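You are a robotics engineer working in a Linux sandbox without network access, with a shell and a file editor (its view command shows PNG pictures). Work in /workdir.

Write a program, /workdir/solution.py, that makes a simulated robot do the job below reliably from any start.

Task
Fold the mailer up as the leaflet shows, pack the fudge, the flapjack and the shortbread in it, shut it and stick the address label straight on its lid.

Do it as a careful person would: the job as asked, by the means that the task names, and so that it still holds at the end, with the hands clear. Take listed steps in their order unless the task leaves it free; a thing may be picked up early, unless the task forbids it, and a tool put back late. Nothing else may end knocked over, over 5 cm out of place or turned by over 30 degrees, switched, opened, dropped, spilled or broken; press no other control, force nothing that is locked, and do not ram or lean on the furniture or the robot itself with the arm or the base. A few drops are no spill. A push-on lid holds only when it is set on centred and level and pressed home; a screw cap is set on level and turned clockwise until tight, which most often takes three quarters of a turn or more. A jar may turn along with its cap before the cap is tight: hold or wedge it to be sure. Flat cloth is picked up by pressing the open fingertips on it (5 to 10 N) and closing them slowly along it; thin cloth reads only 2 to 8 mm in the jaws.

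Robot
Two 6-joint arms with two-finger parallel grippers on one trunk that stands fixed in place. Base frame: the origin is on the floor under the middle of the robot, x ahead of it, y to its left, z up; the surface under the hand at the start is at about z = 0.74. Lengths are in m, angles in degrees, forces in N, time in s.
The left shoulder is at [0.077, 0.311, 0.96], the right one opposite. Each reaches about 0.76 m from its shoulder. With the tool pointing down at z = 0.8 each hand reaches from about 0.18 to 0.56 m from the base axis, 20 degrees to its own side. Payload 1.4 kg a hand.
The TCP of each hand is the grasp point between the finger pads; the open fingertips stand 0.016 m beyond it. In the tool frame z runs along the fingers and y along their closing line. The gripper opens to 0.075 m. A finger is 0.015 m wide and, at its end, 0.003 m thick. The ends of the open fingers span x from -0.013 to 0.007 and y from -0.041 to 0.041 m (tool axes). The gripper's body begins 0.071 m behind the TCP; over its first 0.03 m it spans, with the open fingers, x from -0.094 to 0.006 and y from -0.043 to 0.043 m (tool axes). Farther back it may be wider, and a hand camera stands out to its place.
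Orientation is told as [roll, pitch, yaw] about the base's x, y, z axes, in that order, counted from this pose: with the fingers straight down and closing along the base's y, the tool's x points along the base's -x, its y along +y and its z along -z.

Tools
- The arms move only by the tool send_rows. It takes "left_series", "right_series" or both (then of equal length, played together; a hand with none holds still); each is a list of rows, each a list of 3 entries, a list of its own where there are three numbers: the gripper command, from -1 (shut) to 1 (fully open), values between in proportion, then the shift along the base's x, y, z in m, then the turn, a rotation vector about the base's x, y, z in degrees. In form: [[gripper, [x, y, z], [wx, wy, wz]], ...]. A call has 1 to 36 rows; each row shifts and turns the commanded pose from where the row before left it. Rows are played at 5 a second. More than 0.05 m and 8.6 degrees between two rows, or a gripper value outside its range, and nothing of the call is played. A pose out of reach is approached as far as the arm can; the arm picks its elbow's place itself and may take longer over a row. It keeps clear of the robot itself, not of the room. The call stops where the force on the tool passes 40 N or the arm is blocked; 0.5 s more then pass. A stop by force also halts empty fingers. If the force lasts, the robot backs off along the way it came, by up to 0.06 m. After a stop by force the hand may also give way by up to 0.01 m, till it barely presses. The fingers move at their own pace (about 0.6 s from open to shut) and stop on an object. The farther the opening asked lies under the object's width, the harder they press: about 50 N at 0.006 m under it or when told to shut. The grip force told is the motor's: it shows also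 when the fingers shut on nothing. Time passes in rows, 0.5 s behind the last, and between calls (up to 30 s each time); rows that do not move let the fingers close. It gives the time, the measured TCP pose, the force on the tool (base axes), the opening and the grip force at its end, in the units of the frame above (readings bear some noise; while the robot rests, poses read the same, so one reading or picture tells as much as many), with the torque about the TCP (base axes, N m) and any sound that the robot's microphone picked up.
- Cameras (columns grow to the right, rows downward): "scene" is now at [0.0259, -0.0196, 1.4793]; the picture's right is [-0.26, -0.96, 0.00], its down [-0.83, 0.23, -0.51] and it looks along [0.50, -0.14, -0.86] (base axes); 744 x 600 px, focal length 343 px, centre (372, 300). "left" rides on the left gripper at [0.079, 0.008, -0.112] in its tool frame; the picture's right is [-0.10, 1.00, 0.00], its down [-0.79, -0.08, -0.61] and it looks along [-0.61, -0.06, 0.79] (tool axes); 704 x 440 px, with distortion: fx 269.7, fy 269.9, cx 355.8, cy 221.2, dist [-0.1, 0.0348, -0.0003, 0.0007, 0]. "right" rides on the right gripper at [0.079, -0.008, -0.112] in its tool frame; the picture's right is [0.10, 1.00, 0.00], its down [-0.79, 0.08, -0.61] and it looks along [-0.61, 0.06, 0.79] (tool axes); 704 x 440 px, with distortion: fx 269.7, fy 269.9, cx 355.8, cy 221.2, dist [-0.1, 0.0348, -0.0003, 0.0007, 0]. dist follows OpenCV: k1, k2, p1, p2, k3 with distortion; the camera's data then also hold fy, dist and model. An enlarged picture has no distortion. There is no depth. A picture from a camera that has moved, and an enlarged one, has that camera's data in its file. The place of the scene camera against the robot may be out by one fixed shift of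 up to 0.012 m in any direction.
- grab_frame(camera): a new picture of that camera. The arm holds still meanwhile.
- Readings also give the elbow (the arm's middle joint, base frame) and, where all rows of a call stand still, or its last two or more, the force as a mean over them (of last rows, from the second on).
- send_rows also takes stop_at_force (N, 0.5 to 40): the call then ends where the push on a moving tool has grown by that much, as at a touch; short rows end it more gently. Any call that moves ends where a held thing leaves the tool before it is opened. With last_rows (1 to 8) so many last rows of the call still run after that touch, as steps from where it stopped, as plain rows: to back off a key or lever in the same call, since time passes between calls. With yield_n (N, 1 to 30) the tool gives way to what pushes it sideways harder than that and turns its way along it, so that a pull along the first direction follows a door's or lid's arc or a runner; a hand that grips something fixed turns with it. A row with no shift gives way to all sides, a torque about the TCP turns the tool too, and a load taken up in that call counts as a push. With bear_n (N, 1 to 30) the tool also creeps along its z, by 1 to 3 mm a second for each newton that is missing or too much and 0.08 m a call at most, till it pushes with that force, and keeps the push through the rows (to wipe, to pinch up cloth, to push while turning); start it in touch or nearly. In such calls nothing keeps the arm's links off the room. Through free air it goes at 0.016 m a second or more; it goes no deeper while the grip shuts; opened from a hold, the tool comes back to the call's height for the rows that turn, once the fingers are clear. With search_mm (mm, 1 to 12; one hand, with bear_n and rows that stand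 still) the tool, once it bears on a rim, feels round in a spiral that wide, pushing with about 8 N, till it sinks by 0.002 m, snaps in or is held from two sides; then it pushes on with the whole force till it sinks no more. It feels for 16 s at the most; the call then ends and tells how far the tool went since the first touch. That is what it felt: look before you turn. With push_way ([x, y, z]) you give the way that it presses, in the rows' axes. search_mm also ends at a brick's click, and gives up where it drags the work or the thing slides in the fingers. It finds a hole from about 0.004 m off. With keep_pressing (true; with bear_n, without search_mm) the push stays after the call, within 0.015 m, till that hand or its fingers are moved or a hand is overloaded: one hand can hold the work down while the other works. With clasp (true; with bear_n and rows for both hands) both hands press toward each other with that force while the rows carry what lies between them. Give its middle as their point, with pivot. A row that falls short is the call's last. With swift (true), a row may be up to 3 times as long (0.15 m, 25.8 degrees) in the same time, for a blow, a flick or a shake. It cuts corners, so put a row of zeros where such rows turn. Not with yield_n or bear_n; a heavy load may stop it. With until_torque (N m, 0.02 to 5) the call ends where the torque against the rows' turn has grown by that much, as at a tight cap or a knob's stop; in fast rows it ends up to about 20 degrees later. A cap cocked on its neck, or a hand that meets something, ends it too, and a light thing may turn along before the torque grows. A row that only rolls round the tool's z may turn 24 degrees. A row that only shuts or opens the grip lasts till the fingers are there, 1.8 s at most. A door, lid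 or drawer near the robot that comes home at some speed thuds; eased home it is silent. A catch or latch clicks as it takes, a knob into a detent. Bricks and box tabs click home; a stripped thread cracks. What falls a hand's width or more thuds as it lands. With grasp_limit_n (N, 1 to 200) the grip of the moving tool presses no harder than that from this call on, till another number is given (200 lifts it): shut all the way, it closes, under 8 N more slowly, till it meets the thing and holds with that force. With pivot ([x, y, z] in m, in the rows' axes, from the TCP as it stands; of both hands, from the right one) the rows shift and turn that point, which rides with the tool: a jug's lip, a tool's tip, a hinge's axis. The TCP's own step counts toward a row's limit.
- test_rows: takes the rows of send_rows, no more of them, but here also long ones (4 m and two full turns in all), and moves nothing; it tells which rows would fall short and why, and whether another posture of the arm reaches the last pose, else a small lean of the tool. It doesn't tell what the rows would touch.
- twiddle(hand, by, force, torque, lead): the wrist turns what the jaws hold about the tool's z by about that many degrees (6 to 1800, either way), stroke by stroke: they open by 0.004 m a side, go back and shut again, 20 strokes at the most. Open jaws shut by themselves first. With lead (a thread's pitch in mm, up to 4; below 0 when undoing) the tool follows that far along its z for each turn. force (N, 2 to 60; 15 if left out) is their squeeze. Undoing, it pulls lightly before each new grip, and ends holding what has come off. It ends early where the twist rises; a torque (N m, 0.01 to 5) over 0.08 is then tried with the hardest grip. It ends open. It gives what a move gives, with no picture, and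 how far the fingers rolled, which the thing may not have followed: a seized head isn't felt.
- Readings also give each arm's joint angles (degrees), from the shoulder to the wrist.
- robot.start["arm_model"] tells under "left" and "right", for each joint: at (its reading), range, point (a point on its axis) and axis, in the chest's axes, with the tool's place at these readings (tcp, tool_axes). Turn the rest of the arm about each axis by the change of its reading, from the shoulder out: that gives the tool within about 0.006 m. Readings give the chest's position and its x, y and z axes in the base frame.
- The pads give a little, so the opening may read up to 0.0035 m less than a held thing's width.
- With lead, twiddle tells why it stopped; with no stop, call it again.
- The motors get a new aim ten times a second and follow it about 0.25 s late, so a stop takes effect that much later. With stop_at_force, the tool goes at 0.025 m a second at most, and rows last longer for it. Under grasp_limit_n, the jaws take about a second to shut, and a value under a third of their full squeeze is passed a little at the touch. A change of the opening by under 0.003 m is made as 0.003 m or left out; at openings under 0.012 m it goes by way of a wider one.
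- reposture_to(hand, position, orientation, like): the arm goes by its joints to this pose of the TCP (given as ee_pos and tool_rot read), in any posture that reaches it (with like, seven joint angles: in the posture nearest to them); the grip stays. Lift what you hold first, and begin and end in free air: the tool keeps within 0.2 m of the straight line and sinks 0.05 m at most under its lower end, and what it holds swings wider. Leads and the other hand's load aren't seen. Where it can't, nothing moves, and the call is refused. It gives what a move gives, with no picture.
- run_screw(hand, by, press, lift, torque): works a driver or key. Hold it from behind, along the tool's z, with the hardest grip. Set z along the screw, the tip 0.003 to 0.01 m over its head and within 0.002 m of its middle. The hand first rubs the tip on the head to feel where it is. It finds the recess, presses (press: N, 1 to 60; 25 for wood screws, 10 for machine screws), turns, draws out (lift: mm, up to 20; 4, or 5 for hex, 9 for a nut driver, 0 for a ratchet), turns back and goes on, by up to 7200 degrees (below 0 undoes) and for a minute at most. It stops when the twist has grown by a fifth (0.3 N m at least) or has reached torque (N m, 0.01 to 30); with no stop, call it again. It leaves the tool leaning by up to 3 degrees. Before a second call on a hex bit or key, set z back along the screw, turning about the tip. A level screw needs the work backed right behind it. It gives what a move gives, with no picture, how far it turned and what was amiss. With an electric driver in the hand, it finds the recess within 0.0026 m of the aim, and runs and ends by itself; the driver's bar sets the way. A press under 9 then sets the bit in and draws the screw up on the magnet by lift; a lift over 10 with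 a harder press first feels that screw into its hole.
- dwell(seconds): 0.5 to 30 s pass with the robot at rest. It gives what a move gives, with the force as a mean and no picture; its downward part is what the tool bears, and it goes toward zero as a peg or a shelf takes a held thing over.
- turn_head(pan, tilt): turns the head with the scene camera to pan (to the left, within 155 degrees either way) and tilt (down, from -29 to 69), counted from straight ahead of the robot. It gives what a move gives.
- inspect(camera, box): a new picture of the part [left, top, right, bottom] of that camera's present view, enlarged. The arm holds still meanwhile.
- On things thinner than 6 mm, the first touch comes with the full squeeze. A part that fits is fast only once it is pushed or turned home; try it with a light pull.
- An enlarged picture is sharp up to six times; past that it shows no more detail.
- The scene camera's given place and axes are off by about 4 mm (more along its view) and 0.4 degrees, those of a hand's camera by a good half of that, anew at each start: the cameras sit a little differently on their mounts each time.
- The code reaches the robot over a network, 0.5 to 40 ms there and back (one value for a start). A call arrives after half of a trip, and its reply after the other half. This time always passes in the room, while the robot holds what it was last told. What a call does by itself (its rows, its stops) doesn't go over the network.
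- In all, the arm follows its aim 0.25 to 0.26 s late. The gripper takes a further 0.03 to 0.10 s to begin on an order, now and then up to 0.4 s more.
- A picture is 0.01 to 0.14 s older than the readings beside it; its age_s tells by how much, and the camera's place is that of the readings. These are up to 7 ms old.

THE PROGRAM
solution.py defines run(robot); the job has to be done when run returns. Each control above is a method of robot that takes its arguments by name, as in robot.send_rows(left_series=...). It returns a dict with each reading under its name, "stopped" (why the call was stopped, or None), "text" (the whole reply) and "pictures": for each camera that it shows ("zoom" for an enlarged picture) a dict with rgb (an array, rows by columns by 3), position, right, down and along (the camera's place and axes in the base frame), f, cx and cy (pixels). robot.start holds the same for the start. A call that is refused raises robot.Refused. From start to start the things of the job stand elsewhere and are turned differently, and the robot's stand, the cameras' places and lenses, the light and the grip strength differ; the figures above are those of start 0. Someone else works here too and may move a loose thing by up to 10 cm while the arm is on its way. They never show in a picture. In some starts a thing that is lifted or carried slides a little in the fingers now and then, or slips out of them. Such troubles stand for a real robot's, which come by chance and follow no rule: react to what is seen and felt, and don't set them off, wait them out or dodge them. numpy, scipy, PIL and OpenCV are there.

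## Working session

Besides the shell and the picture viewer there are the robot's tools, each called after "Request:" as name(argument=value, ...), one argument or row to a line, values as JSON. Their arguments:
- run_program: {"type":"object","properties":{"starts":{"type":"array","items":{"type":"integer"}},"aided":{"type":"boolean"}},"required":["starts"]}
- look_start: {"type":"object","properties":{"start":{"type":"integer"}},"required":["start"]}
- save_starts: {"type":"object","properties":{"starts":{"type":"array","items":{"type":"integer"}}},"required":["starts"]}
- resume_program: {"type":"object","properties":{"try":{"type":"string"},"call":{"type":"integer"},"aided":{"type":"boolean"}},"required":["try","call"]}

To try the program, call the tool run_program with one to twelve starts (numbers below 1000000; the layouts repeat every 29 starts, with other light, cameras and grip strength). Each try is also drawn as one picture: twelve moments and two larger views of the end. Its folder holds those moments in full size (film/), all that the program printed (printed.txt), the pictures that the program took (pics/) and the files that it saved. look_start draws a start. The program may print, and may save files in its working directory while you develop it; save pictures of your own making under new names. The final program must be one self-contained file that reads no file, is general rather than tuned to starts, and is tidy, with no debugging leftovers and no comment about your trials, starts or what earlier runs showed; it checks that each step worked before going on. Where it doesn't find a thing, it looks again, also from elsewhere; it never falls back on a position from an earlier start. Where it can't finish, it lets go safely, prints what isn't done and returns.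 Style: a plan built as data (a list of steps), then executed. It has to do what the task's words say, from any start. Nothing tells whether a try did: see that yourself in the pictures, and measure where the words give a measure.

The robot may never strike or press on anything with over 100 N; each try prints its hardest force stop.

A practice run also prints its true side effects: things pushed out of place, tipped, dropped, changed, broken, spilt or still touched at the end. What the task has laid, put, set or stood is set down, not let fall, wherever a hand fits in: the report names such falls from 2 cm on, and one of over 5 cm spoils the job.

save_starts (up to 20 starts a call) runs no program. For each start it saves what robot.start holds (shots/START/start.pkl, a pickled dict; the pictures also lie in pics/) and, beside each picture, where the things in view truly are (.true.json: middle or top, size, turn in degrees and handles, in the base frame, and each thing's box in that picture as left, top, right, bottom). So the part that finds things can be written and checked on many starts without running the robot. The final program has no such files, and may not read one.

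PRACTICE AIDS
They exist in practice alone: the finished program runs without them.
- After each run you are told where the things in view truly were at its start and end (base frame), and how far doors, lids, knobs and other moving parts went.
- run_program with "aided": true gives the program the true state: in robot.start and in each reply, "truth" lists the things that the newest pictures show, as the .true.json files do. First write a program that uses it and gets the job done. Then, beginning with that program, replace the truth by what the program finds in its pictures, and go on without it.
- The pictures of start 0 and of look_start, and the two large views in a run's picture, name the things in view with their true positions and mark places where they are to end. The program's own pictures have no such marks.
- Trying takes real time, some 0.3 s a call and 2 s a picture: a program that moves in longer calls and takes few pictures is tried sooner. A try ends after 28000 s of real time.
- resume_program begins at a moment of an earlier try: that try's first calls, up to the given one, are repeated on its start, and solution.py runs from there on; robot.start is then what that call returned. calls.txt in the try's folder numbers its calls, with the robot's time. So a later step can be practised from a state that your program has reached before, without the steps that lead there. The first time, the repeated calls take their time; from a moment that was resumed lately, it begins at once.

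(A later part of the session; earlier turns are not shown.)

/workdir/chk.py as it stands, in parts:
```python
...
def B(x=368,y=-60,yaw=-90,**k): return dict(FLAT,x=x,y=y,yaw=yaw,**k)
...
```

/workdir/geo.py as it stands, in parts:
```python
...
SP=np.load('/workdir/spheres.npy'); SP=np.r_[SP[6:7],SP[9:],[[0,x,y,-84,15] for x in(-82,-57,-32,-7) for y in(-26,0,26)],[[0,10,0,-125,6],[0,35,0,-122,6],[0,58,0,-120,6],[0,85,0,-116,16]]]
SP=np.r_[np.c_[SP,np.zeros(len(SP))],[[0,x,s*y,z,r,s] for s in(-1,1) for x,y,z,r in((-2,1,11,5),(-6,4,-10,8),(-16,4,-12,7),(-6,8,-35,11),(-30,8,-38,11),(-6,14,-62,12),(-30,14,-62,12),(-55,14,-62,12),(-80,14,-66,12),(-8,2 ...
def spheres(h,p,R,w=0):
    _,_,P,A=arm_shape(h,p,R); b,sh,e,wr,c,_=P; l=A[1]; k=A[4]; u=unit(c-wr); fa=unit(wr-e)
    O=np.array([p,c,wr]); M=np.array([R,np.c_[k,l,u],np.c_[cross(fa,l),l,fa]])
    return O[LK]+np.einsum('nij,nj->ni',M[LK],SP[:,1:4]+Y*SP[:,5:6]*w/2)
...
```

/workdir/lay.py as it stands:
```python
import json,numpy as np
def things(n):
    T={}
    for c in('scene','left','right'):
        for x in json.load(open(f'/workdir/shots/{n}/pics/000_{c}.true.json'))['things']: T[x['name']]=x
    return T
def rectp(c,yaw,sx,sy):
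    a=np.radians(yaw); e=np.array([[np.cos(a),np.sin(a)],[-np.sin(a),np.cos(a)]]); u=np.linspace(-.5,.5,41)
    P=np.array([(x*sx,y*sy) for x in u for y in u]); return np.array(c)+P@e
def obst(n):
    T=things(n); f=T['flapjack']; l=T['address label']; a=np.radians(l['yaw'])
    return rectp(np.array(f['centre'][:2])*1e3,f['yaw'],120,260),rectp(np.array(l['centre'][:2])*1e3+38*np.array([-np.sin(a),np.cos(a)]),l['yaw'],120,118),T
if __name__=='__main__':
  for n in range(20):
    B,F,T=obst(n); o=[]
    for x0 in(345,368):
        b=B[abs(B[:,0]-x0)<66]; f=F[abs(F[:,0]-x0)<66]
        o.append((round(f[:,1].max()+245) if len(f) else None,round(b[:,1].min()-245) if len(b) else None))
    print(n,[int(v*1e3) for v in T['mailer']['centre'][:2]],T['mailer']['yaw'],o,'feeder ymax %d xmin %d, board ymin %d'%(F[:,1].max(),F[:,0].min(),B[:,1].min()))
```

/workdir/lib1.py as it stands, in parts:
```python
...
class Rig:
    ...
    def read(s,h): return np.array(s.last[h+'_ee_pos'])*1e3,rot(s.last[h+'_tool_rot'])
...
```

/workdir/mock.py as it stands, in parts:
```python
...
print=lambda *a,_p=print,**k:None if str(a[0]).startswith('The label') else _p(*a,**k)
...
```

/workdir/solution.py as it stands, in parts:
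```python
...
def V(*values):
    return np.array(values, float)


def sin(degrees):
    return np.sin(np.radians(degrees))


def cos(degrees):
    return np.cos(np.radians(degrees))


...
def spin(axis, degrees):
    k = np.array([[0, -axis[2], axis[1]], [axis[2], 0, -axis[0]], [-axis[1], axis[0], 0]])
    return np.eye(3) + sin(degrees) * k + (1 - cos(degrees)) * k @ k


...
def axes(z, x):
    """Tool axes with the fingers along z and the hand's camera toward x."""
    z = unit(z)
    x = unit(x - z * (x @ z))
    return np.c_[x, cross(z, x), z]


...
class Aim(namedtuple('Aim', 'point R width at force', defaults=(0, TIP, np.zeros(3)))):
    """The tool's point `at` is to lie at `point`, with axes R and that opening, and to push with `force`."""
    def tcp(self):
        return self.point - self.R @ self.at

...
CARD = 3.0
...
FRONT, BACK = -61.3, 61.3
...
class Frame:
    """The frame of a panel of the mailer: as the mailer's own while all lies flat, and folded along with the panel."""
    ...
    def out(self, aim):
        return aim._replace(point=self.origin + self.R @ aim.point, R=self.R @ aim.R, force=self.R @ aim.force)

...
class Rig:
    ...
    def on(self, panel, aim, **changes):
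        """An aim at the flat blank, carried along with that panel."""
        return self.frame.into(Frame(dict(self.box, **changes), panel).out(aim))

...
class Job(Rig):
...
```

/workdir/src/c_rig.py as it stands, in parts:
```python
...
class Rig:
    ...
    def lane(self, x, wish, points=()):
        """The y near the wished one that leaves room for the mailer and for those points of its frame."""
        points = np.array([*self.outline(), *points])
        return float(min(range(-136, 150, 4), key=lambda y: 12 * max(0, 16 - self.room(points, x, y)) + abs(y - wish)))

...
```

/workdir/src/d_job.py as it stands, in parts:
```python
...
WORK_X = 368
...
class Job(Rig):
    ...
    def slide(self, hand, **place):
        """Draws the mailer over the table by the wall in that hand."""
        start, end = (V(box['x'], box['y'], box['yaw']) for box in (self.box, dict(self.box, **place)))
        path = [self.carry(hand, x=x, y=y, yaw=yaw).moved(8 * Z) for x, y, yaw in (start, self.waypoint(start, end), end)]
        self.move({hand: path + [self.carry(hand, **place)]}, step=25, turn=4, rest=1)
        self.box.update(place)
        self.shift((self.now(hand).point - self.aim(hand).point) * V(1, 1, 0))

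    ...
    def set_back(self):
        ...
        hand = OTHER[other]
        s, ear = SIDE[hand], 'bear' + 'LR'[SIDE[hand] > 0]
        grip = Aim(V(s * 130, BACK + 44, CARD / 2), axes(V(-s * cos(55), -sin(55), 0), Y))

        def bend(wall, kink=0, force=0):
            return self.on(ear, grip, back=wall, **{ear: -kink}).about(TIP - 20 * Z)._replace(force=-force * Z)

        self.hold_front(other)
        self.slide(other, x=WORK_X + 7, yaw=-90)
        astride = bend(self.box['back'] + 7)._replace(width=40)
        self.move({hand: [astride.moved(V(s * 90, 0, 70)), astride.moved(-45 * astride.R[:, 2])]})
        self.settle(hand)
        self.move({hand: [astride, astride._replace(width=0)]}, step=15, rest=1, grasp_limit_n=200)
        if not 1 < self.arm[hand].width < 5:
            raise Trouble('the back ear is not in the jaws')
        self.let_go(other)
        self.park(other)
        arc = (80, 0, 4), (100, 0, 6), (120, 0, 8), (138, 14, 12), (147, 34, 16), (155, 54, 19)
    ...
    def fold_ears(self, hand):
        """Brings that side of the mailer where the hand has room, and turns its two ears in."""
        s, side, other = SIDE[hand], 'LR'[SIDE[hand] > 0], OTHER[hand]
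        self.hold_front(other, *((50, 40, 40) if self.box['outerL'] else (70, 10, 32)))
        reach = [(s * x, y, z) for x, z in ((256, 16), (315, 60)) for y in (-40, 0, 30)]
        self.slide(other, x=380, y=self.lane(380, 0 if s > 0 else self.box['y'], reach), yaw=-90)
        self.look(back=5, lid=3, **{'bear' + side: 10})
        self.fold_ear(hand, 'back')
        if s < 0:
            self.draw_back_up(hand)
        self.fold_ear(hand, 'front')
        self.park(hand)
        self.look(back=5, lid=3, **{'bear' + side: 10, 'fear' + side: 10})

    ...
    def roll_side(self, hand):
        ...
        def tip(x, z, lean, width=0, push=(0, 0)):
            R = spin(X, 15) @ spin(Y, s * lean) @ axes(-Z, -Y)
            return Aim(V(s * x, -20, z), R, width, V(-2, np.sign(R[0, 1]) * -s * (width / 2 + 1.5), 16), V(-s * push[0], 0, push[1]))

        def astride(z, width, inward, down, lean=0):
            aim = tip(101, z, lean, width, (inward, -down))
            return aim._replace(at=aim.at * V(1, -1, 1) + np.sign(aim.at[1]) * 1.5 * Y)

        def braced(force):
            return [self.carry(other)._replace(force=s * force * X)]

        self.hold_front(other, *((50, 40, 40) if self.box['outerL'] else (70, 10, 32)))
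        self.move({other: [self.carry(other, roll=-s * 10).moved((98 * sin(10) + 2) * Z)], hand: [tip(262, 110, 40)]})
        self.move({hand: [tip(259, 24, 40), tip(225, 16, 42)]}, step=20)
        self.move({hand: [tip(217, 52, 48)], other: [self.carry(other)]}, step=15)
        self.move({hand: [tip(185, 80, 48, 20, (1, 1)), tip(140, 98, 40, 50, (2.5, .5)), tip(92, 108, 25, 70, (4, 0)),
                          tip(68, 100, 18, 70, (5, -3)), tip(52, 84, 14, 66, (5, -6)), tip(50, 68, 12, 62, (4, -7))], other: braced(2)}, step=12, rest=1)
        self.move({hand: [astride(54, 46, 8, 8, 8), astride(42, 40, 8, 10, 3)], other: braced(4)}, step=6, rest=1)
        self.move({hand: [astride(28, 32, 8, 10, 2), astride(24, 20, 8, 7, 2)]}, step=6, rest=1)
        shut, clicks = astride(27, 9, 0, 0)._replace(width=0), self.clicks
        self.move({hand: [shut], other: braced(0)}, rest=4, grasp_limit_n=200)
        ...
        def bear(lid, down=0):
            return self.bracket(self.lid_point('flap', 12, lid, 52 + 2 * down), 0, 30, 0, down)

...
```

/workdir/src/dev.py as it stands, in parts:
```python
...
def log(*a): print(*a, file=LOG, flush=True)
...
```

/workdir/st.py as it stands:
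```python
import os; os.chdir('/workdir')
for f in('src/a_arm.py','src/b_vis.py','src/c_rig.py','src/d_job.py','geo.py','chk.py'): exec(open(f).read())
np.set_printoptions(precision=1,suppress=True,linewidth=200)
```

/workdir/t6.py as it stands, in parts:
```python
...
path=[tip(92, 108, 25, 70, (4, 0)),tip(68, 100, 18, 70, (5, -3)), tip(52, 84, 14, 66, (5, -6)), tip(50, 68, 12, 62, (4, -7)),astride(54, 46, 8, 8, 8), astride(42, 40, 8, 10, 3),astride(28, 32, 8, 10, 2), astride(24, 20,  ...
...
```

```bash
        """Lays the label on the lid from its far end on, pins it while the fingers slide out, and rubs it down."""
        slant, free = self.peel_label(), 68

        def hold(rise, width=0, back=0):
            return self.label_grip(45 - np.sqrt(free ** 2 - min(rise, 45) ** 2) - back, LID_TOP + rise, 30, slant, width).moved(20 * X)

        def rub(x, y, down=0, along=0):
            return Aim(V(20 + x, y, LID_TOP), spin(X, 12) @ spin(Y, -45) @ axes(-Z, -Y), force=V(0, along, -down))

        self.move({'right': [hold(100), hold(65)]}, rest=1)
        self.settle('right')
        self.move({'right': [hold(rise) for rise in (42, 30, 18, 6)]}, step=6, rest=1)
        self.move({'left': [rub(-120, 30).moved(110 * Z), rub(-12, 30).moved(40 * Z), rub(-12, 30).moved(12 * Z)]})
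        self.move({'left': [rub(-12, 30), rub(-12, 30, 5)]}, step=6, rest=2)
        self.move({'right': [hold(6, 20)]}, rest=2)
        self.move({'right': [hold(6, 20, 45)]}, step=6, rest=1)
        self.move({'right': [hold(6, 20, 45).moved(V(60, -10, 70))]})
        self.park('right')
        for x in (0, -20, 20):
            self.move({'left': [self.aim('left').moved(12 * Z, force=np.zeros(3)), rub(x, 38).moved(12 * Z)]})
            self.move({'left': [rub(x, 38, 5), rub(x, 38, 5), rub(x, 34, 5, -2), rub(x, -42, 5, -2), rub(x, -42, 5)]}, step=10)
        self.move({'left': [rub(20, -42), rub(20, -42).moved(70 * Z)]}, step=15)
        self.park()
        self.look(lid=2)
        middle = self.frame.out(rub(0, 0)).point
        label = find_label(self.zoom(middle, 130), middle, 110, middle[2])
        if not label:
            raise Trouble('the label is not on the lid')
        print(f'The label lies {abs(atan(*(label.way @ self.frame.R)[:2])):.1f} degrees off straight.')


PLAN = (
    ('find the mailer and the things round it', Job.survey),
    ('raise the front wall', Job.raise_front),
    ('raise the back wall', Job.fold_back),
    ('crease the back wall', Job.set_back),
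    ('turn in the left ears', Job.fold_ears, 'left'),
    ('roll in the left wall', Job.roll_side, 'left'),
    ('turn in the right ears', Job.fold_ears, 'right'),
    ('roll in the right wall', Job.roll_side, 'right'),
    ('bring the mailer to the sweets', Job.bring_to_sweets),
    ('pack the fudge', Job.pack, 'fudge', 35),
    ('pack the flapjack', Job.pack, 'flapjack', -35),
    ('make room between them', Job.spread),
    ('pack the shortbread', Job.pack, 'shortbread', 0),
    ('bring the mailer between the hands', Job.bring_to_hands),
    ('fold the tuck flap', Job.fold_flap),
    ('tuck in the wings', Job.tuck_wings),
    ('tuck in the flap and shut the lid', Job.tuck_flap),
    ('stick the label on', Job.stick_label),
)
TRIES = 3


def attempt(job, what, step, *details):
    """Carries out a step; after trouble the hands let go and it is begun anew."""
    for _ in range(TRIES):
        try:
            step(job, *details)
            return True
        except (Trouble, job.robot.Refused) as trouble:
            print(f'Trying to {what}: {trouble}.')
            job.withdraw()
    return False


def run(robot):
    job = Job(robot)
    for k, step in enumerate(PLAN):
        if not attempt(job, *step):
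            print('Not done:', '; '.join(what for what, *_ in PLAN[k:]))
            return
    print('The mailer is folded, packed, shut and labelled.')
E
python3 - <<'E'
s=open('/workdir/src/dev.py').read()
a=s.index("    def peek(s, cam"); b=s.index("    def wait(s, t)")
s=s[:a]+s[b:]
s=s.replace('''s.robot.truth())
    def zoom(s, *a):''','''s.robot.truth())
            if f.f_code.co_name in PEEK and s.box:
                cam = PEEK[f.f_code.co_name]
                if cam == 'scene': Job.zoom(s, s.frame.origin + s.frame.R @ V(0, 20, 40), 200)
                else: s.robot.grab_frame(camera=cam if cam in SIDE else list(paths)[0])
    def zoom(s, *a):''')
s=s.replace("if 'ex' not in slack: log('   fit'","if 'ex' not in slack and not QUIET: log('   fit'")
s=s.replace("        d['overview']","        d['blocks'] = [tuple(b) for b in s.blocks]\n        d['overview']")
s=s.replace("s.__dict__.update(d); s.box","s.__dict__.update(d); s.blocks = [Block(*b) for b in s.blocks]; s.box")
s=s.replace("'at call', s.robot.n, '%.0fs' % s.robot.clock)","'at call', s.robot.n, '%.0fs' % s.robot.clock, s.robot.truth())")
a=s.index("LAG = False")
s=s[:a]+'''LAG = QUIET = False
PEEK = {}
LAST = 99
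for _n in ('find_sweet', 'find_label'):
    def _w(f, n):
        def g(*a):
            r = f(*a); log('   ', n, a[1] if n == 'find_sweet' else '', r and (r.middle, round(float(atan(r.way[1], r.way[0]))), round(float(r.misfit), 1))); return r
        return g
    globals()[_n] = _w(globals()[_n], _n)
def steps(g, first):
    for k, (what, step, *details) in enumerate(PLAN):
        if not first <= k <= LAST: continue
        def spied(job, *d):
            try: step(job, *d)
            except Exception as e: log('!! step', k, what, [(f.name, f.lineno) for f in traceback.extract_tb(e.__traceback__)][1:], repr(e)[:200]); raise
        if not attempt(g, what, spied, *details): return log('GAVE UP at', k)
        g.save('%02d' % k)
def run(robot):
    g = DEV(Spy(robot))
    try:
        if STATE: g.load(STATE)
        main(g)
    except Exception:
        import sys; e = sys.exc_info(); log('EXC', [(f.name, f.lineno) for f in traceback.extract_tb(e[2])], repr(e[1])); print(repr(e[1]))
def main(g): steps(g, FIRST)
DEV = Dev
'''
open('/workdir/src/dev.py','w').write(s)
s=open('/workdir/mk').read()
s=s.replace("'\\nSTATE=%r\\n'%st","'\\nSTATE=%r\\nFIRST=%d\\n'%(st,int(sys.argv[2])+1 if st and sys.argv[2].isdigit() else 0)")
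open('/workdir/mk','w').write(s)
E
echo "TRIES=1" > e.py
cat > mock.py <<'E'
"""mock.py [layouts ...]: dry run of solution.py without vision; prints limits that are near"""
import sys,pickle,json,os
sys.path.insert(0,'/workdir')
from lay import things
os.makedirs('/tmp/mock',exist_ok=True); os.chdir('/tmp/mock')
exec(compile(open('/workdir/solution.py').read(),'solution.py','exec')); exec(open('/workdir/geo.py').read())
SRC=open('/workdir/solution.py').read().split('\n')
class Mock:
    class Refused(Exception): pass
    def __init__(s):
        s.start=pickle.load(open('/workdir/shots/0/start.pkl','rb')); s.st=dict(s.start); s.st['clock']=0; s.w={'left':75,'right':75}; s.seen={}
        s.P={h:Arm(h,s.st).read for h in SIDE}
    def send_rows(s,left_series=None,right_series=None,**k):
        W={h:x for h,x in(('left',left_series),('right',right_series)) if x}; w=s.seen.setdefault(s.tag,{})
        def low(k,v,lim):
            if v<lim: w[k]=min(w.get(k,1e9),round(v))
        n=len(next(iter(W.values()))); s.st['clock']+=.5+.2*n
        for i in range(n):
            for h,rows in W.items():
                g,d,r=rows[i]; p,R=s.P[h]; p=p+np.array(d)*1e3; R=Rw(r)@R; s.P[h]=p,R; s.w[h]=wd=(g+1)*37.5
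                j,m,_,_=arm_shape(h,p,R); low(h[0]+' reach',m,4); low(h[0]+' plate',plate(h,p,R,wd),2); low(h[0]+' table',table(h,p,R,wd),-25)
                for q in range(6): low(h[0]+' j%d'%(q+1),min(j[q]-JOINT_RANGE[q,0],JOINT_RANGE[q,1]-j[q]),-.2)
                S=spheres(h,p,R,wd)-740*Z
                for nm,(mid,way,size) in s.obst.items():
                    if nm!='feeder' and s.tag.split(':')[0] in('pick','draw_near','pack','settle'): continue
                    if nm=='feeder' and s.tag.split(':')[0] in('peel_label','settle'): continue
                    d=np.c_[abs((S-mid)@np.c_[way,cross(Z,way)])-size[:2]/2,S[:,2]-size[2]]
                    low(h[0]+' '+nm,(np.linalg.norm(np.maximum(d,0),axis=1)+np.minimum(d.max(1),0)-SP[:,4]).min(),2)
            low('gap',gap((*s.P['left'],s.w['left']),(*s.P['right'],s.w['right'])),14)
        fn=s.tag.split(':')[0]
        for h in W: s.st[h+'_gripper_width']=max(s.w[h],48 if fn in('pick','pack') or fn=='settle' and s.st[h+'_gripper_width']==.048 else 64 if k.get('grasp_limit_n')==9 else 2)/1e3
        s.st['text']=''; s.st['heard']='click, click' if fn=='roll_side' and k.get('grasp_limit_n')==12 else None; return dict(s.st)
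    def dwell(s,**k): return dict(s.st)
    turn_head=dwell
def fnd(t,z=None):
    a=t['yaw']+(90 if 'label' in t['name'] else 0); return Found(np.array(t['centre'])*1e3,V(cos(a),sin(a),0),0)
class Dry(Dev):
    def move(s,paths,*a,**k):
        f=sys._getframe(1); s.robot.r.tag='%s:%d'%(f.f_code.co_name,f.f_lineno); Job.move(s,paths,*a,**k)
        for h,a in s.arm.items(): a.read=bent(h,a.aim.tcp(),a.aim.R,a.torques(a.aim)/GEARS)
        if f.f_code.co_name=='pick' and a is not None and s.now('left').point[2]<8: p,R=s.arm['left'].read; s.arm['left'].read=p+(8-s.now('left').point[2])*Z,R
    def look(s,guesses=({},),**k): s.box.update(guesses[0]); return 1
    def look_down(s,*a,**k): pass
    def save(s,n):
        if n in('01','04','06','08'): s.note.append('%s y%.0f'%(n,s.box['y']))
    def calibrate(s): pass
    def scene(s): pass
    zoom=hand_view=lambda s,*a:None
    def find_blank(s,**k):
        m=T['mailer']; s.box=s.box or dict(FLAT,x=m['centre'][0]*1e3,y=m['centre'][1]*1e3,yaw=m['yaw'])
    def drag(s,y): Job.drag(s,y); s.box['x']-=40; s.note.append('DRAG')
    def draw_near(s,w): Job.draw_near(s,w); s.note.append('HOOK'); T['shortbread']['centre'][0]-=.06
    def best_pinch(s,g): r=Job.best_pinch(s,g); s.note.append('%s %.0f'%r); return r
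    def waypoint(s,a,b):
        v=Job.waypoint(s,a,b); P=s.outline(); r=[s.room(P,*(p+u*(q-p))) for p,q in((a,v),(v,b)) for u in np.linspace(0,1,6)]
        if min(r)<2: s.note.append('room %.0f/%.0f/%.0f'%(r[0],min(r),r[-1]))
        return v
find_sweet=lambda v,name,*a:fnd(T[name])
find_label=lambda v,*a:fnd(T['address label'])
print=lambda *a,_p=print,**k:None if str(a[0]).startswith('The label') else _p(*a,**k)
for n in map(int,sys.argv[1:]):
    T=things(n); m=Mock(); g=Dry(Spy(m)); g.note=[]; l=fnd(T['address label']); f=fnd(T['flapjack'])
    m.obst={'feeder':(l.middle+38*l.way,l.way,FEEDER),'board':(f.middle,f.way,V(120,260,8)),'sweets':(f.middle,f.way,V(90,222,24))}
    steps(g,0); print(n,'%.0fs'%m.st['clock'],'; '.join(g.note))
    o=['%s %s'%(k,' '.join('%s=%d'%kv for kv in w.items())) for k,w in m.seen.items() if w]
    if o: print('    ',' | '.join(o))
E
./mk && time python3 mock.py 11 0
```

```text
11 488s ('right', 70, 45) -1; DRAG; ('right', 70, 45) -26; DRAG; ('right', 70, 25) -34; DRAG; ('right', 70, 25) -34; DRAG; 01 y-80; 04 y-80; 06 y0; 08 y-28
     drag:847 r plate=-26 | drag:848 r plate=-40 | raise_front:867 r plate=-96 r j3=-2 | raise_front:869 r plate=-112 r j3=-5 | raise_front:871 r plate=-134 r j3=-10 | raise_front:873 r plate=-99 r j3=-9 | raise_front:876 r plate=-95 r j3=-4 | raise_front:877 r plate=-89 | raise_front:878 r plate=-134 r j3=-10 | raise_front:879 r plate=-131 r j3=-9 | raise_front:880 r plate=-62 r j3=-2 | take_front:891 r plate=-64 r j3=-4 | slide:930 r plate=-61 r j3=-3 | set_back:988 l sweets=1
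0 454s ('left', 40, 25) 21; 01 y-72; 04 y-72; 06 y0; 08 y-32
real	0m16.540s
user	0m16.435s
sys	0m0.117s
```

```bash
cd /workdir && sed -i "s/Job.drag(s,y); s.box\['x'\]-=40;/Job.drag(s,y); s.box['x']+=.7*np.clip(WORK_X-s.box['x'],-50,50); s.box['y']+=.7*np.clip(y-s.box['y'],-50,50);/" mock.py && cat > mall <<'E'
#!/bin/bash
cd /workdir; OMP_NUM_THREADS=1 python3 mock.py 0 1 2 3 4 5 6 7 8 9 >/tmp/m1 2>&1 & OMP_NUM_THREADS=1 python3 mock.py 10 11 12 13 14 15 16 17 18 19 >/tmp/m2 2>&1; wait; cat /tmp/m1 /tmp/m2 | cut -c1-${1:-330}
E
chmod +x mall; ./mall
```

```text
0 454s ('left', 40, 25) 21; 01 y-72; 04 y-72; 06 y0; 08 y-32
1 452s ('right', 40, 25) 31; room 33/-6/-6; 01 y4; room -6/-6/11; room 11/-6/-6; room -6/-6/-6; room -6/-6/3; 04 y-20; 06 y24; 08 y12
     roll_side:1062 r feeder=2
2 458s ('left', 40, 45) 8; 01 y-112; 04 y-116; 06 y-0; 08 y-60
     raise_front:877 l table=-30 | raise_front:878 l table=-26 | pick:1125 l reach=3 | pick:1134 l reach=2 | pick:1146 l reach=2 | pack:1158 l reach=2
3 455s ('left', -70, 25) 14; 01 y-60; 04 y-60; 06 y12; 08 y32
     roll_side:1062 r feeder=-4
4 465s ('left', 40, 25) 40; 01 y-52; 04 y-52; 06 y0; 08 y4; HOOK
     pick:1125 l reach=0
5 455s ('right', -40, 25) 20; 01 y-136; 04 y-136; 06 y0; 08 y-60
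     set_back:988 l sweets=-8
6 452s ('left', -40, 25) 19; 01 y-24; 04 y-24; 06 y48; 08 y8
     set_back:988 l sweets=-2 | roll_side:1062 r feeder=-5
7 457s ('left', 70, 35) 10; 01 y-136; room 19/1/1; room 1/1/1; room 0/-0/-0; 04 y-136; 06 y-12; 08 y-60
     set_back:988 l sweets=-11 l board=1
8 460s ('right', 70, 25) -6; DRAG; ('right', 70, 25) 5; 01 y-48; 04 y-48; 06 y24; 08 y32
     roll_side:1062 r feeder=0
9 451s ('right', 40, 25) 11; 01 y-72; 04 y-72; 06 y0; 08 y8
10 458s ('left', 70, 45) 2; DRAG; ('left', 70, 35) 8; 01 y-4; 04 y-0; 06 y68; 08 y40
     roll_side:1062 r feeder=-8
11 460s ('right', 70, 45) -1; DRAG; ('right', 70, 45) 10; 01 y-80; 04 y-80; 06 y0; 08 y-28
     set_back:988 l sweets=1
12 453s ('left', 40, 25) 31; 01 y-68; 04 y-68; 06 y4; 08 y12
13 454s ('left', 40, 25) 29; 01 y-64; 04 y-64; 06 y8; 08 y-4
14 454s ('right', 40, 25) 8; 01 y-108; 04 y-108; 06 y0; 08 y-56
     set_back:988 l sweets=-3
15 455s ('right', 70, 25) 2; 01 y-100; 04 y-104; 06 y0; 08 y-60
     set_back:988 l sweets=-2
16 459s ('right', -70, 25) 3; 01 y84; 04 y84; 06 y148; 08 y40
     slide:930 r feeder=-6 | let_go:922 r feeder=-6 | set_back:988 r feeder=-21 | set_back:991 r feeder=-19 | roll_side:1062 r feeder=-8 | roll_side:1063 r feeder=2
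17 456s ('right', -70, 25) 11; 01 y-12; 04 y-12; 06 y60; 08 y40
     roll_side:1062 r feeder=-6
18 450s ('right', 70, 45) 6; 01 y-72; 04 y-72; 06 y0; 08 y16
19 453s ('left', 70, 25) 10; 01 y-76; 04 y-84; 06 y0; 08 y-44
     set_back:988 l sweets=2
```

```bash
cd /workdir && sed -n '988p;991p;1062p;930p' solution.py | cut -c1-150; cat > t18.py <<'E'
exec(open('st.py').read())
g=Job.__new__(Job); g.box=B(375,-60,back=90,front=90)
s=-1; ear='bearL'; F=Frame(g.box)
def low(h,a,zmax=85):
    a=F.out(a); S=spheres(h,a.tcp(),a.R,a.width); q=(S-F.origin)@F.R; k=np.flatnonzero((q[:,2]-SP[:,4]<zmax)&(abs(q[:,0])+SP[:,4]>225))
    return ' '.join('L%d(%.0f %.0f %.0f r%.0f)'%(LK[i],*q[i],SP[i,4]) for i in k[np.argsort(q[k,2]-SP[k,4])][:4])
for sl in(55,62):
  grip=Aim(V(s*130,BACK+44,CARD/2),axes(V(-s*cos(sl),-sin(sl),0),Y))
  for w,k in((120,0),(138,14),(147,34),(155,54)):
    print(sl,w,low('left',g.on(ear,grip,back=w,**{ear:-k})))
s=1
for x,z,lean in((259,24,40),(225,16,42),(259,24,30),(217,52,48),(185,80,48)):
    R=spin(X,15)@spin(Y,s*lean)@axes(-Z,-Y); a=F.out(Aim(V(s*x,-20,z),R)); S=spheres('right',a.tcp(),a.R,0); q=(S-F.origin)@F.R
    d=np.sqrt(np.maximum(SP[:,4]**2-np.maximum(q[:,2]-77,0)**2,0)); k=np.flatnonzero(d>0); i=k[(q[k,0]+d[k]).argmax()] if len(k) else 0; print(x,z,lean,q[i],d[i])
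E
python3 t18.py
```

```text
        self.move({hand: path + [self.carry(hand, **place)]}, step=25, turn=4, rest=1)
        self.move({hand: [bend(*each) for each in arc]}, turn=5, rest=1)
        self.move({hand: [bend(wall, kink, force / 2) for wall, kink, force in arc[-2:1:-1]] + [bend(105), bend(90)]}, turn=5, rest=1)
        self.move({hand: [tip(259, 24, 40), tip(225, 16, 42)]}, step=20)
55 120 L0(-241 16 52 r12) L0(-253 -1 58 r15) L0(-248 6 58 r12) L0(-218 10 62 r12)
55 138 L0(-254 11 65 r15) L0(-240 26 62 r12) L0(-218 15 65 r12) L0(-248 16 66 r12)
55 147 L0(-223 12 99 r15) L0(-224 44 96 r12)
55 155 
62 120 L0(-237 9 64 r12) L0(-248 -9 71 r15) L0(-243 -1 70 r12) L0(-213 5 71 r12)
62 138 L0(-237 16 70 r12) L0(-249 -1 74 r15) L0(-213 6 72 r12) L0(-243 5 74 r12)
62 147 
62 155 
259 24 40 [343.2 -30.7  83.1] 13.683398010566199
225 16 42 [311.2 -29.9  72.3] 15.0
259 24 30 [310.1 -31.8  83.5] 10.07286656818539
217 52 48 [260.3 -23.4  80.3] 10.507206411903958
185 80 48 [308.7  -9.  197.2] 0.0
```

```bash
cd /workdir && python3 - <<'E'
s=open('src/d_job.py').read()
s=s.replace("hand: [tip(262, 110, 40)]})","hand: [tip(262, 110, 28)]})").replace("[tip(259, 24, 40), tip(225, 16, 42)]","[tip(259, 24, 28), tip(240, 17, 34), tip(225, 16, 42)]")
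s=s.replace("((256, 16), (315, 60))","((256, 16), (322, 60))")
s=s.replace("""        self.slide(other, x=WORK_X + 7, yaw=-90)
        astride""","""        self.slide(other, x=WORK_X + 7, y=self.lane(WORK_X + 7, self.box['y'], [(s * 268, y, 42) for y in (-20, 10, 40)]), yaw=-90)
        astride""")
open('src/d_job.py','w').write(s)
s=open('src/c_rig.py').read()
s=s.replace("range(-136, 150, 4)","range(-144, 164, 4)")
open('src/c_rig.py','w').write(s)
E
./mk; (python3 mock.py 16 7 5 & python3 mock.py 1 10 6; wait) | cut -c1-400
cat > sm <<'E'
#!/usr/bin/env python3
"""sm [RUN..]: one line for each step of these runs (default: the newest)"""
import sys,glob,re,os
ds=sorted(glob.glob('/workdir/runs/*'))
ds=[d for d in ds if any(os.path.basename(d).startswith(a) for a in sys.argv[1:])] or ds[-1:]
for d in ds:
    print('#',os.path.basename(d))
    for l in open(d+'/log.txt'):
        if re.match(r'==|!!|GAVE|EXC',l) or 'STOP' in l or 'out of reach' in l or 'thud' in l:
            l=re.sub(r'(fear[LR]|bear[LR]|outer[LR]|top[LR]|inner[LR]|wing[LR]|front|back)=(8[6-9]|9[0-4]) ?','',l.strip()); l=re.sub(r'back~\d*|saved |at call |\[0\.8\d*, 0\.8\d*\]','',l)
            k=re.match(r'== (\d+)',l)
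            if k and int(k.group(1))<17: l=re.sub(r'LAB\([^)]*\) ?','',l)
            if k and int(k.group(1)) not in(12,13,17): l=re.sub(r'(fud|fla|sho)\([^)]*\) ?','',l) if int(k.group(1)) not in (9,10,11) else l
            print(' ',l[:230])
E
chmod +x sm
```

```text
1 452s ('right', 40, 25) 31; room 33/-6/-6; 01 y4; room -6/-6/11; room 11/-6/-6; room -6/-6/7; 04 y-24; 06 y28; 08 y12
10 459s ('left', 70, 45) 2; DRAG; ('left', 70, 35) 8; 01 y-4; 04 y-0; 06 y76; 08 y40
6 452s ('left', -40, 25) 19; 01 y-24; 04 y-28; 06 y56; 08 y8
     set_back:988 l sweets=-1
16 460s ('right', -70, 25) 3; 01 y84; 04 y84; 06 y160; 08 y40
     slide:930 r feeder=-6 | let_go:922 r feeder=-6 | set_back:988 r feeder=-10 | set_back:991 r feeder=-6
7 458s ('left', 70, 35) 10; 01 y-144; 04 y-144; 06 y-12; 08 y-60
     set_back:988 l sweets=-11 l board=0
5 455s ('right', -40, 25) 20; 01 y-140; 04 y-140; 06 y0; 08 y-60
     set_back:988 l sweets=-5
```

Request:
run_program(
  starts=[0,1,7,8],
  aided=true,
)

```text
start 0: the program ran to its end; ended at 35 s after 35 calls; force stops 0; side effects: none; picture: runs/062_start0/film.png
truly, at the start (base frame, m): mailer middle [0.452, -0.091, 0.741], turned -61.0 degrees; fudge middle [0.386, 0.269, 0.756], turned -99.0 degrees; mailer inside top [0.456, -0.089, 0.743], turned -61.0 degrees; flapjack middle [0.472, 0.259, 0.756], turned -96.0 degrees; shortbread middle [0.559, 0.25, 0.756], turned -93.0 degrees; address label middle [0.478, -0.478, 0.815], turned -63.0 degrees; orange t-shirt middle [0.421, 0.461, 0.751], its own corners (two of the hem, then the upper outer ends) [[0.54, 0.485, 0.753], [0.538, 0.42, 0.749], [0.452, 0.391, 0.749], [0.453, 0.534, 0.751]], the middle of its top edge [0.546, 0.464, 0.748],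 27% lying open; label feeder middle [0.511, -0.46, 0.777], turned -63.0 degrees; mailer right front ear middle [0.43, -0.244, 0.741], turned to -0.0 degrees (shut 90.0, open 0.0); home bakes board middle [0.472, 0.259, 0.744], turned -96.0 degrees; mailer front wall middle [0.369, -0.138, 0.741], turned to 0.0 degrees (shut 90.0, open 0.0); mailer right inner wall middle [0.554, -0.272, 0.741], turned to 0.0 degrees (shut 90.0, open 0.0); mailer right wall top middle [0.536, -0.24, 0.741], turned to 0.0 degrees (shut 90.0, open 0.0); mailer right outer wall middle [0.517, -0.207, 0.741], turned to 0.0 degrees (shut 90.0, open 0.0); mailer left inner wall middle [0.35, 0.091, 0.741], turned to 0.0 degrees (shut 90.0, open 0.0)
truly, at the end (base frame, m): mailer middle [0.452, -0.091, 0.741], turned -61.0 degrees; fudge middle [0.386, 0.269, 0.756], turned -99.0 degrees; mailer inside top [0.456, -0.089, 0.743], turned -61.0 degrees; flapjack middle [0.472, 0.259, 0.756], turned -96.0 degrees; shortbread middle [0.559, 0.25, 0.756], turned -93.0 degrees; address label middle [0.478, -0.478, 0.815], turned -63.0 degrees; orange t-shirt middle [0.421, 0.461, 0.751], its own corners (two of the hem, then the upper outer ends) [[0.54, 0.485, 0.753], [0.538, 0.42, 0.749], [0.452, 0.391, 0.749], [0.453, 0.534, 0.751]], the middle of its top edge [0.546, 0.464, 0.748], 27% lying open; mailer right front ear middle [0.43, -0.244, 0.741], turned to -0.0 degrees (shut 90.0, open 0.0); home bakes board middle [0.472, 0.259, 0.744], turned -96.0 degrees; label feeder middle [0.511, -0.46, 0.777], turned -63.0 degrees; mailer front wall middle [0.369, -0.138, 0.741], turned to 0.0 degrees (shut 90.0, open 0.0); mailer left inner wall middle [0.35, 0.091, 0.741], turned to 0.0 degrees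 (shut 90.0, open 0.0); mailer right wall top middle [0.536, -0.24, 0.741], turned to 0.0 degrees (shut 90.0, open 0.0); mailer right outer wall middle [0.517, -0.207, 0.741], turned to 0.0 degrees (shut 90.0, open 0.0); mailer right inner wall middle [0.554, -0.272, 0.741], turned to 0.0 degrees (shut 90.0, open 0.0); mailer left wall top middle [0.369, 0.058, 0.741], turned to 0.0 degrees (shut 90.0, open 0.0)
truly, parts that move: mailer right front ear turns from 90 (shut) to 0 (open) degrees: -0 at the start, -0 to -0 on the way, -0 at the end; mailer front wall turns from 90 (shut) to 0 (open) degrees: 0 at the start, 0 to 0 on the way, 0 at the end; mailer right inner wall turns from 90 (shut) to 0 (open) degrees: 0 at the start, 0 to 0 on the way, 0 at the end; mailer right wall top turns from 90 (shut) to 0 (open) degrees: 0 at the start, 0 to 0 on the way, 0 at the end; mailer right outer wall turns from 90 (shut) to 0 (open) degrees: 0 at the start, 0 to 0 on the way, 0 at the end; mailer left inner wall turns from 90 (shut) to 0 (open) degrees: 0 at the start, 0 to 0 on the way, 0 at the end; mailer left wall top turns from 90 (shut) to 0 (open) degrees: 0 at the start, 0 to 0 on the way, 0 at the end; mailer left outer wall turns from 90 (shut) to 0 (open) degrees: 0 at the start, 0 to 0 on the way, 0 at the end
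Trying to find the mailer and the things round it: the label is not to be seen.

start 1: the program ran to its end; ended at 64 s after 51 calls; force stops 1, the hardest at 40 N; side effects: none; picture: runs/062_start1/film.png
truly, at the start (base frame, m): mailer middle [0.474, 0.014, 0.741], turned -123.0 degrees; fudge middle [0.406, 0.292, 0.756], turned -75.0 degrees; mailer inside top [0.477, 0.012, 0.743], turned -123.0 degrees; flapjack middle [0.488, 0.319, 0.756], turned -72.0 degrees; shortbread middle [0.571, 0.347, 0.756], turned -69.0 degrees; address label middle [0.451, -0.29, 0.815], turned -111.0 degrees; mailer right front ear middle [0.327, -0.036, 0.741], turned to -0.0 degrees (shut 90.0, open 0.0); orange t-shirt middle [0.421, 0.561, 0.751], its own corners (two of the hem, then the upper outer ends) [[0.54, 0.585, 0.753], [0.538, 0.52, 0.749], [0.452, 0.491, 0.749], [0.453, 0.634, 0.751]], the middle of its top edge [0.546, 0.564, 0.748], 27% lying open; mailer right wall top middle [0.38, -0.129, 0.741], turned to 0.0 degrees (shut 90.0, open 0.0); mailer right inner wall middle [0.36, -0.16, 0.741], turned to 0.0 degrees (shut 90.0, open 0.0); mailer right outer wall middle [0.401, -0.097, 0.741], turned to 0.0 degrees (shut 90.0, open 0.0); mailer front wall middle [0.394, 0.067, 0.741], turned to 0.0 degrees (shut 90.0, open 0.0); mailer right back ear middle [0.486, -0.14, 0.741], turned to 0.0 degrees (shut 90.0, open 0.0); mailer back wall middle [0.554, -0.039, 0.741], turned to -0.0 degrees (shut 90.0, open 0.0); mailer left front ear middle [0.462, 0.168, 0.741], turned to -0.0 degrees (shut 90.0, open 0.0); home bakes board middle [0.488, 0.319, 0.744], turned -72.0 degrees
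truly, at the end (base frame, m): mailer middle [0.519, -0.004, 0.742], turned -125.0 degrees; fudge middle [0.406, 0.292, 0.756], turned -75.0 degrees; mailer inside top [0.523, -0.007, 0.743], turned -125.0 degrees; flapjack middle [0.488, 0.319, 0.756], turned -72.0 degrees; shortbread middle [0.571, 0.347, 0.756], turned -69.0 degrees; address label middle [0.451, -0.29, 0.815], turned -111.0 degrees; label feeder middle [0.486, -0.304, 0.777], turned -111.0 degrees; home bakes board middle [0.488, 0.319, 0.744], turned -72.0 degrees; mailer right inner wall middle [0.401, -0.176, 0.742], turned to -0.2 degrees (shut 90.0, open 0.0); orange t-shirt middle [0.421, 0.561, 0.751], its own corners (two of the hem, then the upper outer ends) [[0.54, 0.585, 0.753], [0.538, 0.52, 0.749], [0.452, 0.491, 0.749], [0.453, 0.634, 0.751]], the middle of its top edge [0.546, 0.564, 0.748], 27% lying open; mailer right wall top middle [0.422, -0.145, 0.742], turned to -0.2 degrees (shut 90.0, open 0.0); mailer left front ear middle [0.518, 0.146, 0.763], turned to -0.0 degrees (shut 90.0, open 0.0); mailer right outer wall middle [0.444, -0.114, 0.742], turned to 0.2 degrees (shut 90.0, open 0.0); mailer right front ear middle [0.379, -0.056, 0.763], turned to -0.0 degrees (shut 90.0, open 0.0); mailer right back ear middle [0.528, -0.159, 0.742], turned to 0.5 degrees (shut 90.0, open 0.0); mailer front wall middle [0.448, 0.045, 0.764], turned to 41.2 degrees (shut 90.0, open 0.0)
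truly, parts that move: mailer right front ear turns from 90 (shut) to 0 (open) degrees: -0 at the start, -0 to -0 on the way, -0 at the end; mailer right wall top turns from 90 (shut) to 0 (open) degrees: 0 at the start, -0.2 to 0 on the way, -0.2 at the end; mailer right inner wall turns from 90 (shut) to 0 (open) degrees: 0 at the start, -0.2 to 0 on the way, -0.2 at the end; mailer right outer wall turns from 90 (shut) to 0 (open) degrees: 0 at the start, 0 to 0.7 on the way, 0.2 at the end; mailer front wall turns from 90 (shut) to 0 (open) degrees: 0 at the start, 0 to 85.3 on the way, 41.2 at the end; mailer right back ear turns from 90 (shut) to 0 (open) degrees: 0 at the start, 0 to 0.5 on the way, 0.5 at the end; mailer back wall turns from 90 (shut) to 0 (open) degrees: -0 at the start, -0.1 to 1.7 on the way, -0 at the end; mailer left front ear turns from 90 (shut) to 0 (open) degrees: -0 at the start, -0 to -0 on the way, -0 at the end
Trying to raise the front wall: the arm was stopped: stopped in row 4 (right hand): the force on the tool passed its limit at 40 N (the readings are from after the stop); the commanded pose is now the measured one.

start 7: the program ran to its end; ended at 44 s after 40 calls; force stops 0; side effects: none; picture: runs/062_start7/film.png
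truly, at the start (base frame, m): mailer middle [0.361, -0.134, 0.741], turned -96.0 degrees; fudge middle [0.312, 0.199, 0.756], turned -107.0 degrees; mailer inside top [0.365, -0.134, 0.743], turned -96.0 degrees; flapjack middle [0.396, 0.178, 0.756], turned -104.0 degrees; shortbread middle [0.481, 0.157, 0.756], turned -101.0 degrees; address label middle [0.389, -0.547, 0.815], turned -72.0 degrees; mailer left front ear middle [0.28, -0.002, 0.741], turned to -0.0 degrees (shut 90.0, open 0.0); mailer right outer wall middle [0.347, -0.266, 0.741], turned to 0.0 degrees (shut 90.0, open 0.0); mailer front wall middle [0.266, -0.124, 0.741], turned to 0.0 degrees (shut 90.0, open 0.0); mailer right front ear middle [0.254, -0.246, 0.741], turned to -0.0 degrees (shut 90.0, open 0.0); mailer left wall top middle [0.379, 0.036, 0.741], turned to 0.0 degrees (shut 90.0, open 0.0); mailer right wall top middle [0.343, -0.304, 0.741], turned to 0.0 degrees (shut 90.0, open 0.0); mailer left outer wall middle [0.375, -0.002, 0.741], turned to 0.0 degrees (shut 90.0, open 0.0); mailer left inner wall middle [0.383, 0.073, 0.741], turned to 0.0 degrees (shut 90.0, open 0.0); mailer back wall middle [0.457, -0.144, 0.741], turned to -0.0 degrees (shut 90.0, open 0.0); mailer right back ear middle [0.442, -0.266, 0.741], turned to 0.0 degrees (shut 90.0, open 0.0)
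truly, at the end (base frame, m): mailer middle [0.361, -0.134, 0.741], turned -96.0 degrees; fudge middle [0.312, 0.199, 0.756], turned -107.0 degrees; mailer inside top [0.365, -0.134, 0.743], turned -96.0 degrees; flapjack middle [0.396, 0.178, 0.756], turned -104.0 degrees; shortbread middle [0.481, 0.157, 0.756], turned -101.0 degrees; address label middle [0.389, -0.547, 0.815], turned -72.0 degrees; orange t-shirt middle [0.32, 0.411, 0.751], its own corners (two of the hem, then the upper outer ends) [[0.44, 0.435, 0.753], [0.438, 0.37, 0.749], [0.352, 0.341, 0.749], [0.353, 0.484, 0.751]], the middle of its top edge [0.446, 0.414, 0.748], 27% lying open; mailer right inner wall middle [0.339, -0.341, 0.741], turned to 0.0 degrees (shut 90.0, open 0.0); mailer right wall top middle [0.343, -0.304, 0.741], turned to 0.0 degrees (shut 90.0, open 0.0); mailer right outer wall middle [0.347, -0.266, 0.741], turned to 0.0 degrees (shut 90.0, open 0.0); mailer right front ear middle [0.254, -0.246, 0.741], turned to -0.0 degrees (shut 90.0, open 0.0); mailer right back ear middle [0.442, -0.266, 0.741], turned to 0.0 degrees (shut 90.0, open 0.0); label feeder middle [0.425, -0.536, 0.777], turned -72.0 degrees; home bakes board middle [0.396, 0.178, 0.744], turned -104.0 degrees; mailer front wall middle [0.266, -0.124, 0.741], turned to 0.0 degrees (shut 90.0, open 0.0); mailer right lid wing middle [0.539, -0.266, 0.741], turned to 0.0 degrees (shut 90.0, open 0.0)
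truly, parts that move: mailer left front ear turns from 90 (shut) to 0 (open) degrees: -0 at the start, -0 to -0 on the way, -0 at the end; mailer right outer wall turns from 90 (shut) to 0 (open) degrees: 0 at the start, 0 to 0 on the way, 0 at the end; mailer front wall turns from 90 (shut) to 0 (open) degrees: 0 at the start, 0 to 0 on the way, 0 at the end; mailer right front ear turns from 90 (shut) to 0 (open) degrees: -0 at the start, -0 to -0 on the way, -0 at the end; mailer left wall top turns from 90 (shut) to 0 (open) degrees: 0 at the start, 0 to 0 on the way, 0 at the end; mailer right wall top turns from 90 (shut) to 0 (open) degrees: 0 at the start, 0 to 0 on the way, 0 at the end; mailer left outer wall turns from 90 (shut) to 0 (open) degrees: 0 at the start, 0 to 0 on the way, 0 at the end; mailer left inner wall turns from 90 (shut) to 0 (open) degrees: 0 at the start, 0 to 0 on the way, 0 at the end
Trying to raise the front wall: the mailer is not under the hand.

start 8: the program ran to its end; ended at 35 s after 35 calls; force stops 0; side effects: none; picture: runs/062_start8/film.png
truly, at the start (base frame, m): mailer middle [0.342, -0.012, 0.741], turned -87.0 degrees; fudge middle [0.237, 0.314, 0.756], turned -86.0 degrees; mailer inside top [0.346, -0.012, 0.743], turned -87.0 degrees; flapjack middle [0.323, 0.325, 0.756], turned -83.0 degrees; shortbread middle [0.409, 0.336, 0.756], turned -80.0 degrees; address label middle [0.349, -0.407, 0.815], turned -64.0 degrees; mailer right outer wall middle [0.35, -0.145, 0.741], turned to 0.0 degrees (shut 90.0, open 0.0); mailer right front ear middle [0.255, -0.14, 0.741], turned to -0.0 degrees (shut 90.0, open 0.0); mailer front wall middle [0.247, -0.018, 0.741], turned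 to 0.0 degrees (shut 90.0, open 0.0); mailer right wall top middle [0.353, -0.183, 0.741], turned to 0.0 degrees (shut 90.0, open 0.0); mailer left inner wall middle [0.33, 0.195, 0.741], turned to 0.0 degrees (shut 90.0, open 0.0); mailer left wall top middle [0.332, 0.158, 0.741], turned to 0.0 degrees (shut 90.0, open 0.0); mailer right back ear middle [0.444, -0.129, 0.741], turned to 0.0 degrees (shut 90.0, open 0.0); mailer left outer wall middle [0.335, 0.12, 0.741], turned to 0.0 degrees (shut 90.0, open 0.0); mailer right inner wall middle [0.355, -0.22, 0.741], turned to 0.0 degrees (shut 90.0, open 0.0); mailer back wall middle [0.438, -0.007, 0.741], turned to -0.0 degrees (shut 90.0, open 0.0)
truly, at the end (base frame, m): mailer middle [0.342, -0.012, 0.741], turned -87.0 degrees; fudge middle [0.237, 0.314, 0.756], turned -86.0 degrees; mailer inside top [0.346, -0.012, 0.743], turned -87.0 degrees; flapjack middle [0.323, 0.325, 0.756], turned -83.0 degrees; shortbread middle [0.409, 0.336, 0.756], turned -80.0 degrees; address label middle [0.349, -0.407, 0.815], turned -64.0 degrees; label feeder middle [0.383, -0.391, 0.777], turned -64.0 degrees; home bakes board middle [0.323, 0.325, 0.744], turned -83.0 degrees; orange t-shirt middle [0.32, 0.511, 0.751], its own corners (two of the hem, then the upper outer ends) [[0.44, 0.535, 0.753], [0.438, 0.47, 0.749], [0.352, 0.441, 0.749], [0.353, 0.584, 0.751]], the middle of its top edge [0.445, 0.514, 0.748], 27% lying open; mailer right inner wall middle [0.355, -0.22, 0.741], turned to 0.0 degrees (shut 90.0, open 0.0); mailer left inner wall middle [0.33, 0.195, 0.741], turned to 0.0 degrees (shut 90.0, open 0.0); mailer right wall top middle [0.353, -0.183, 0.741], turned to 0.0 degrees (shut 90.0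, open 0.0); mailer left wall top middle [0.332, 0.158, 0.741], turned to 0.0 degrees (shut 90.0, open 0.0); mailer right front ear middle [0.255, -0.14, 0.741], turned to -0.0 degrees (shut 90.0, open 0.0); mailer right outer wall middle [0.35, -0.145, 0.741], turned to 0.0 degrees (shut 90.0, open 0.0); mailer left outer wall middle [0.335, 0.12, 0.741], turned to 0.0 degrees (shut 90.0, open 0.0)
truly, parts that move: mailer right outer wall turns from 90 (shut) to 0 (open) degrees: 0 at the start, 0 to 0 on the way, 0 at the end; mailer right front ear turns from 90 (shut) to 0 (open) degrees: -0 at the start, -0 to -0 on the way, -0 at the end; mailer front wall turns from 90 (shut) to 0 (open) degrees: 0 at the start, 0 to 0 on the way, 0 at the end; mailer right wall top turns from 90 (shut) to 0 (open) degrees: 0 at the start, 0 to 0 on the way, 0 at the end; mailer left inner wall turns from 90 (shut) to 0 (open) degrees: 0 at the start, 0 to 0 on the way, 0 at the end; mailer left wall top turns from 90 (shut) to 0 (open) degrees: 0 at the start, 0 to 0 on the way, 0 at the end; mailer right back ear turns from 90 (shut) to 0 (open) degrees: 0 at the start, 0 to 0 on the way, 0 at the end; mailer left outer wall turns from 90 (shut) to 0 (open) degrees: 0 at the start, 0 to 0 on the way, 0 at the end
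Trying to find the mailer and the things round it: the label is not to be seen.
```

```bash
cd /workdir; ./sm 062 063 064 065
```

```text
# 062_start0
  !! step 0 find the mailer and the things round it [('survey', 813), ('locate_label', 822), ('search', 753)] Trouble('the label is not to be seen')
  GAVE UP at 0
# 062_start1
  == 00 29 27s M(474 14 0|-123 t0) 
  46   STOP stopped in row 4 (right hand): the force on the tool passed its limit
  !! step 1 raise the front wall [('raise_front', 880), ('move', 1451), ('move', 622)] Trouble('the arm was stopped: stopped in row 4 (right hand): the force on the tool passed its limit at 40 N (the readings are from after the stop
  GAVE UP at 1
# 062_start7
  == 00 31 31s M(361 -134 0|-96 t0) 
  !! step 1 raise the front wall [('raise_front', 868), ('look_down', 741)] Trouble('the mailer is not under the hand')
  GAVE UP at 1
# 062_start8
  !! step 0 find the mailer and the things round it [('survey', 813), ('locate_label', 822), ('search', 753)] Trouble('the label is not to be seen')
  GAVE UP at 0
```

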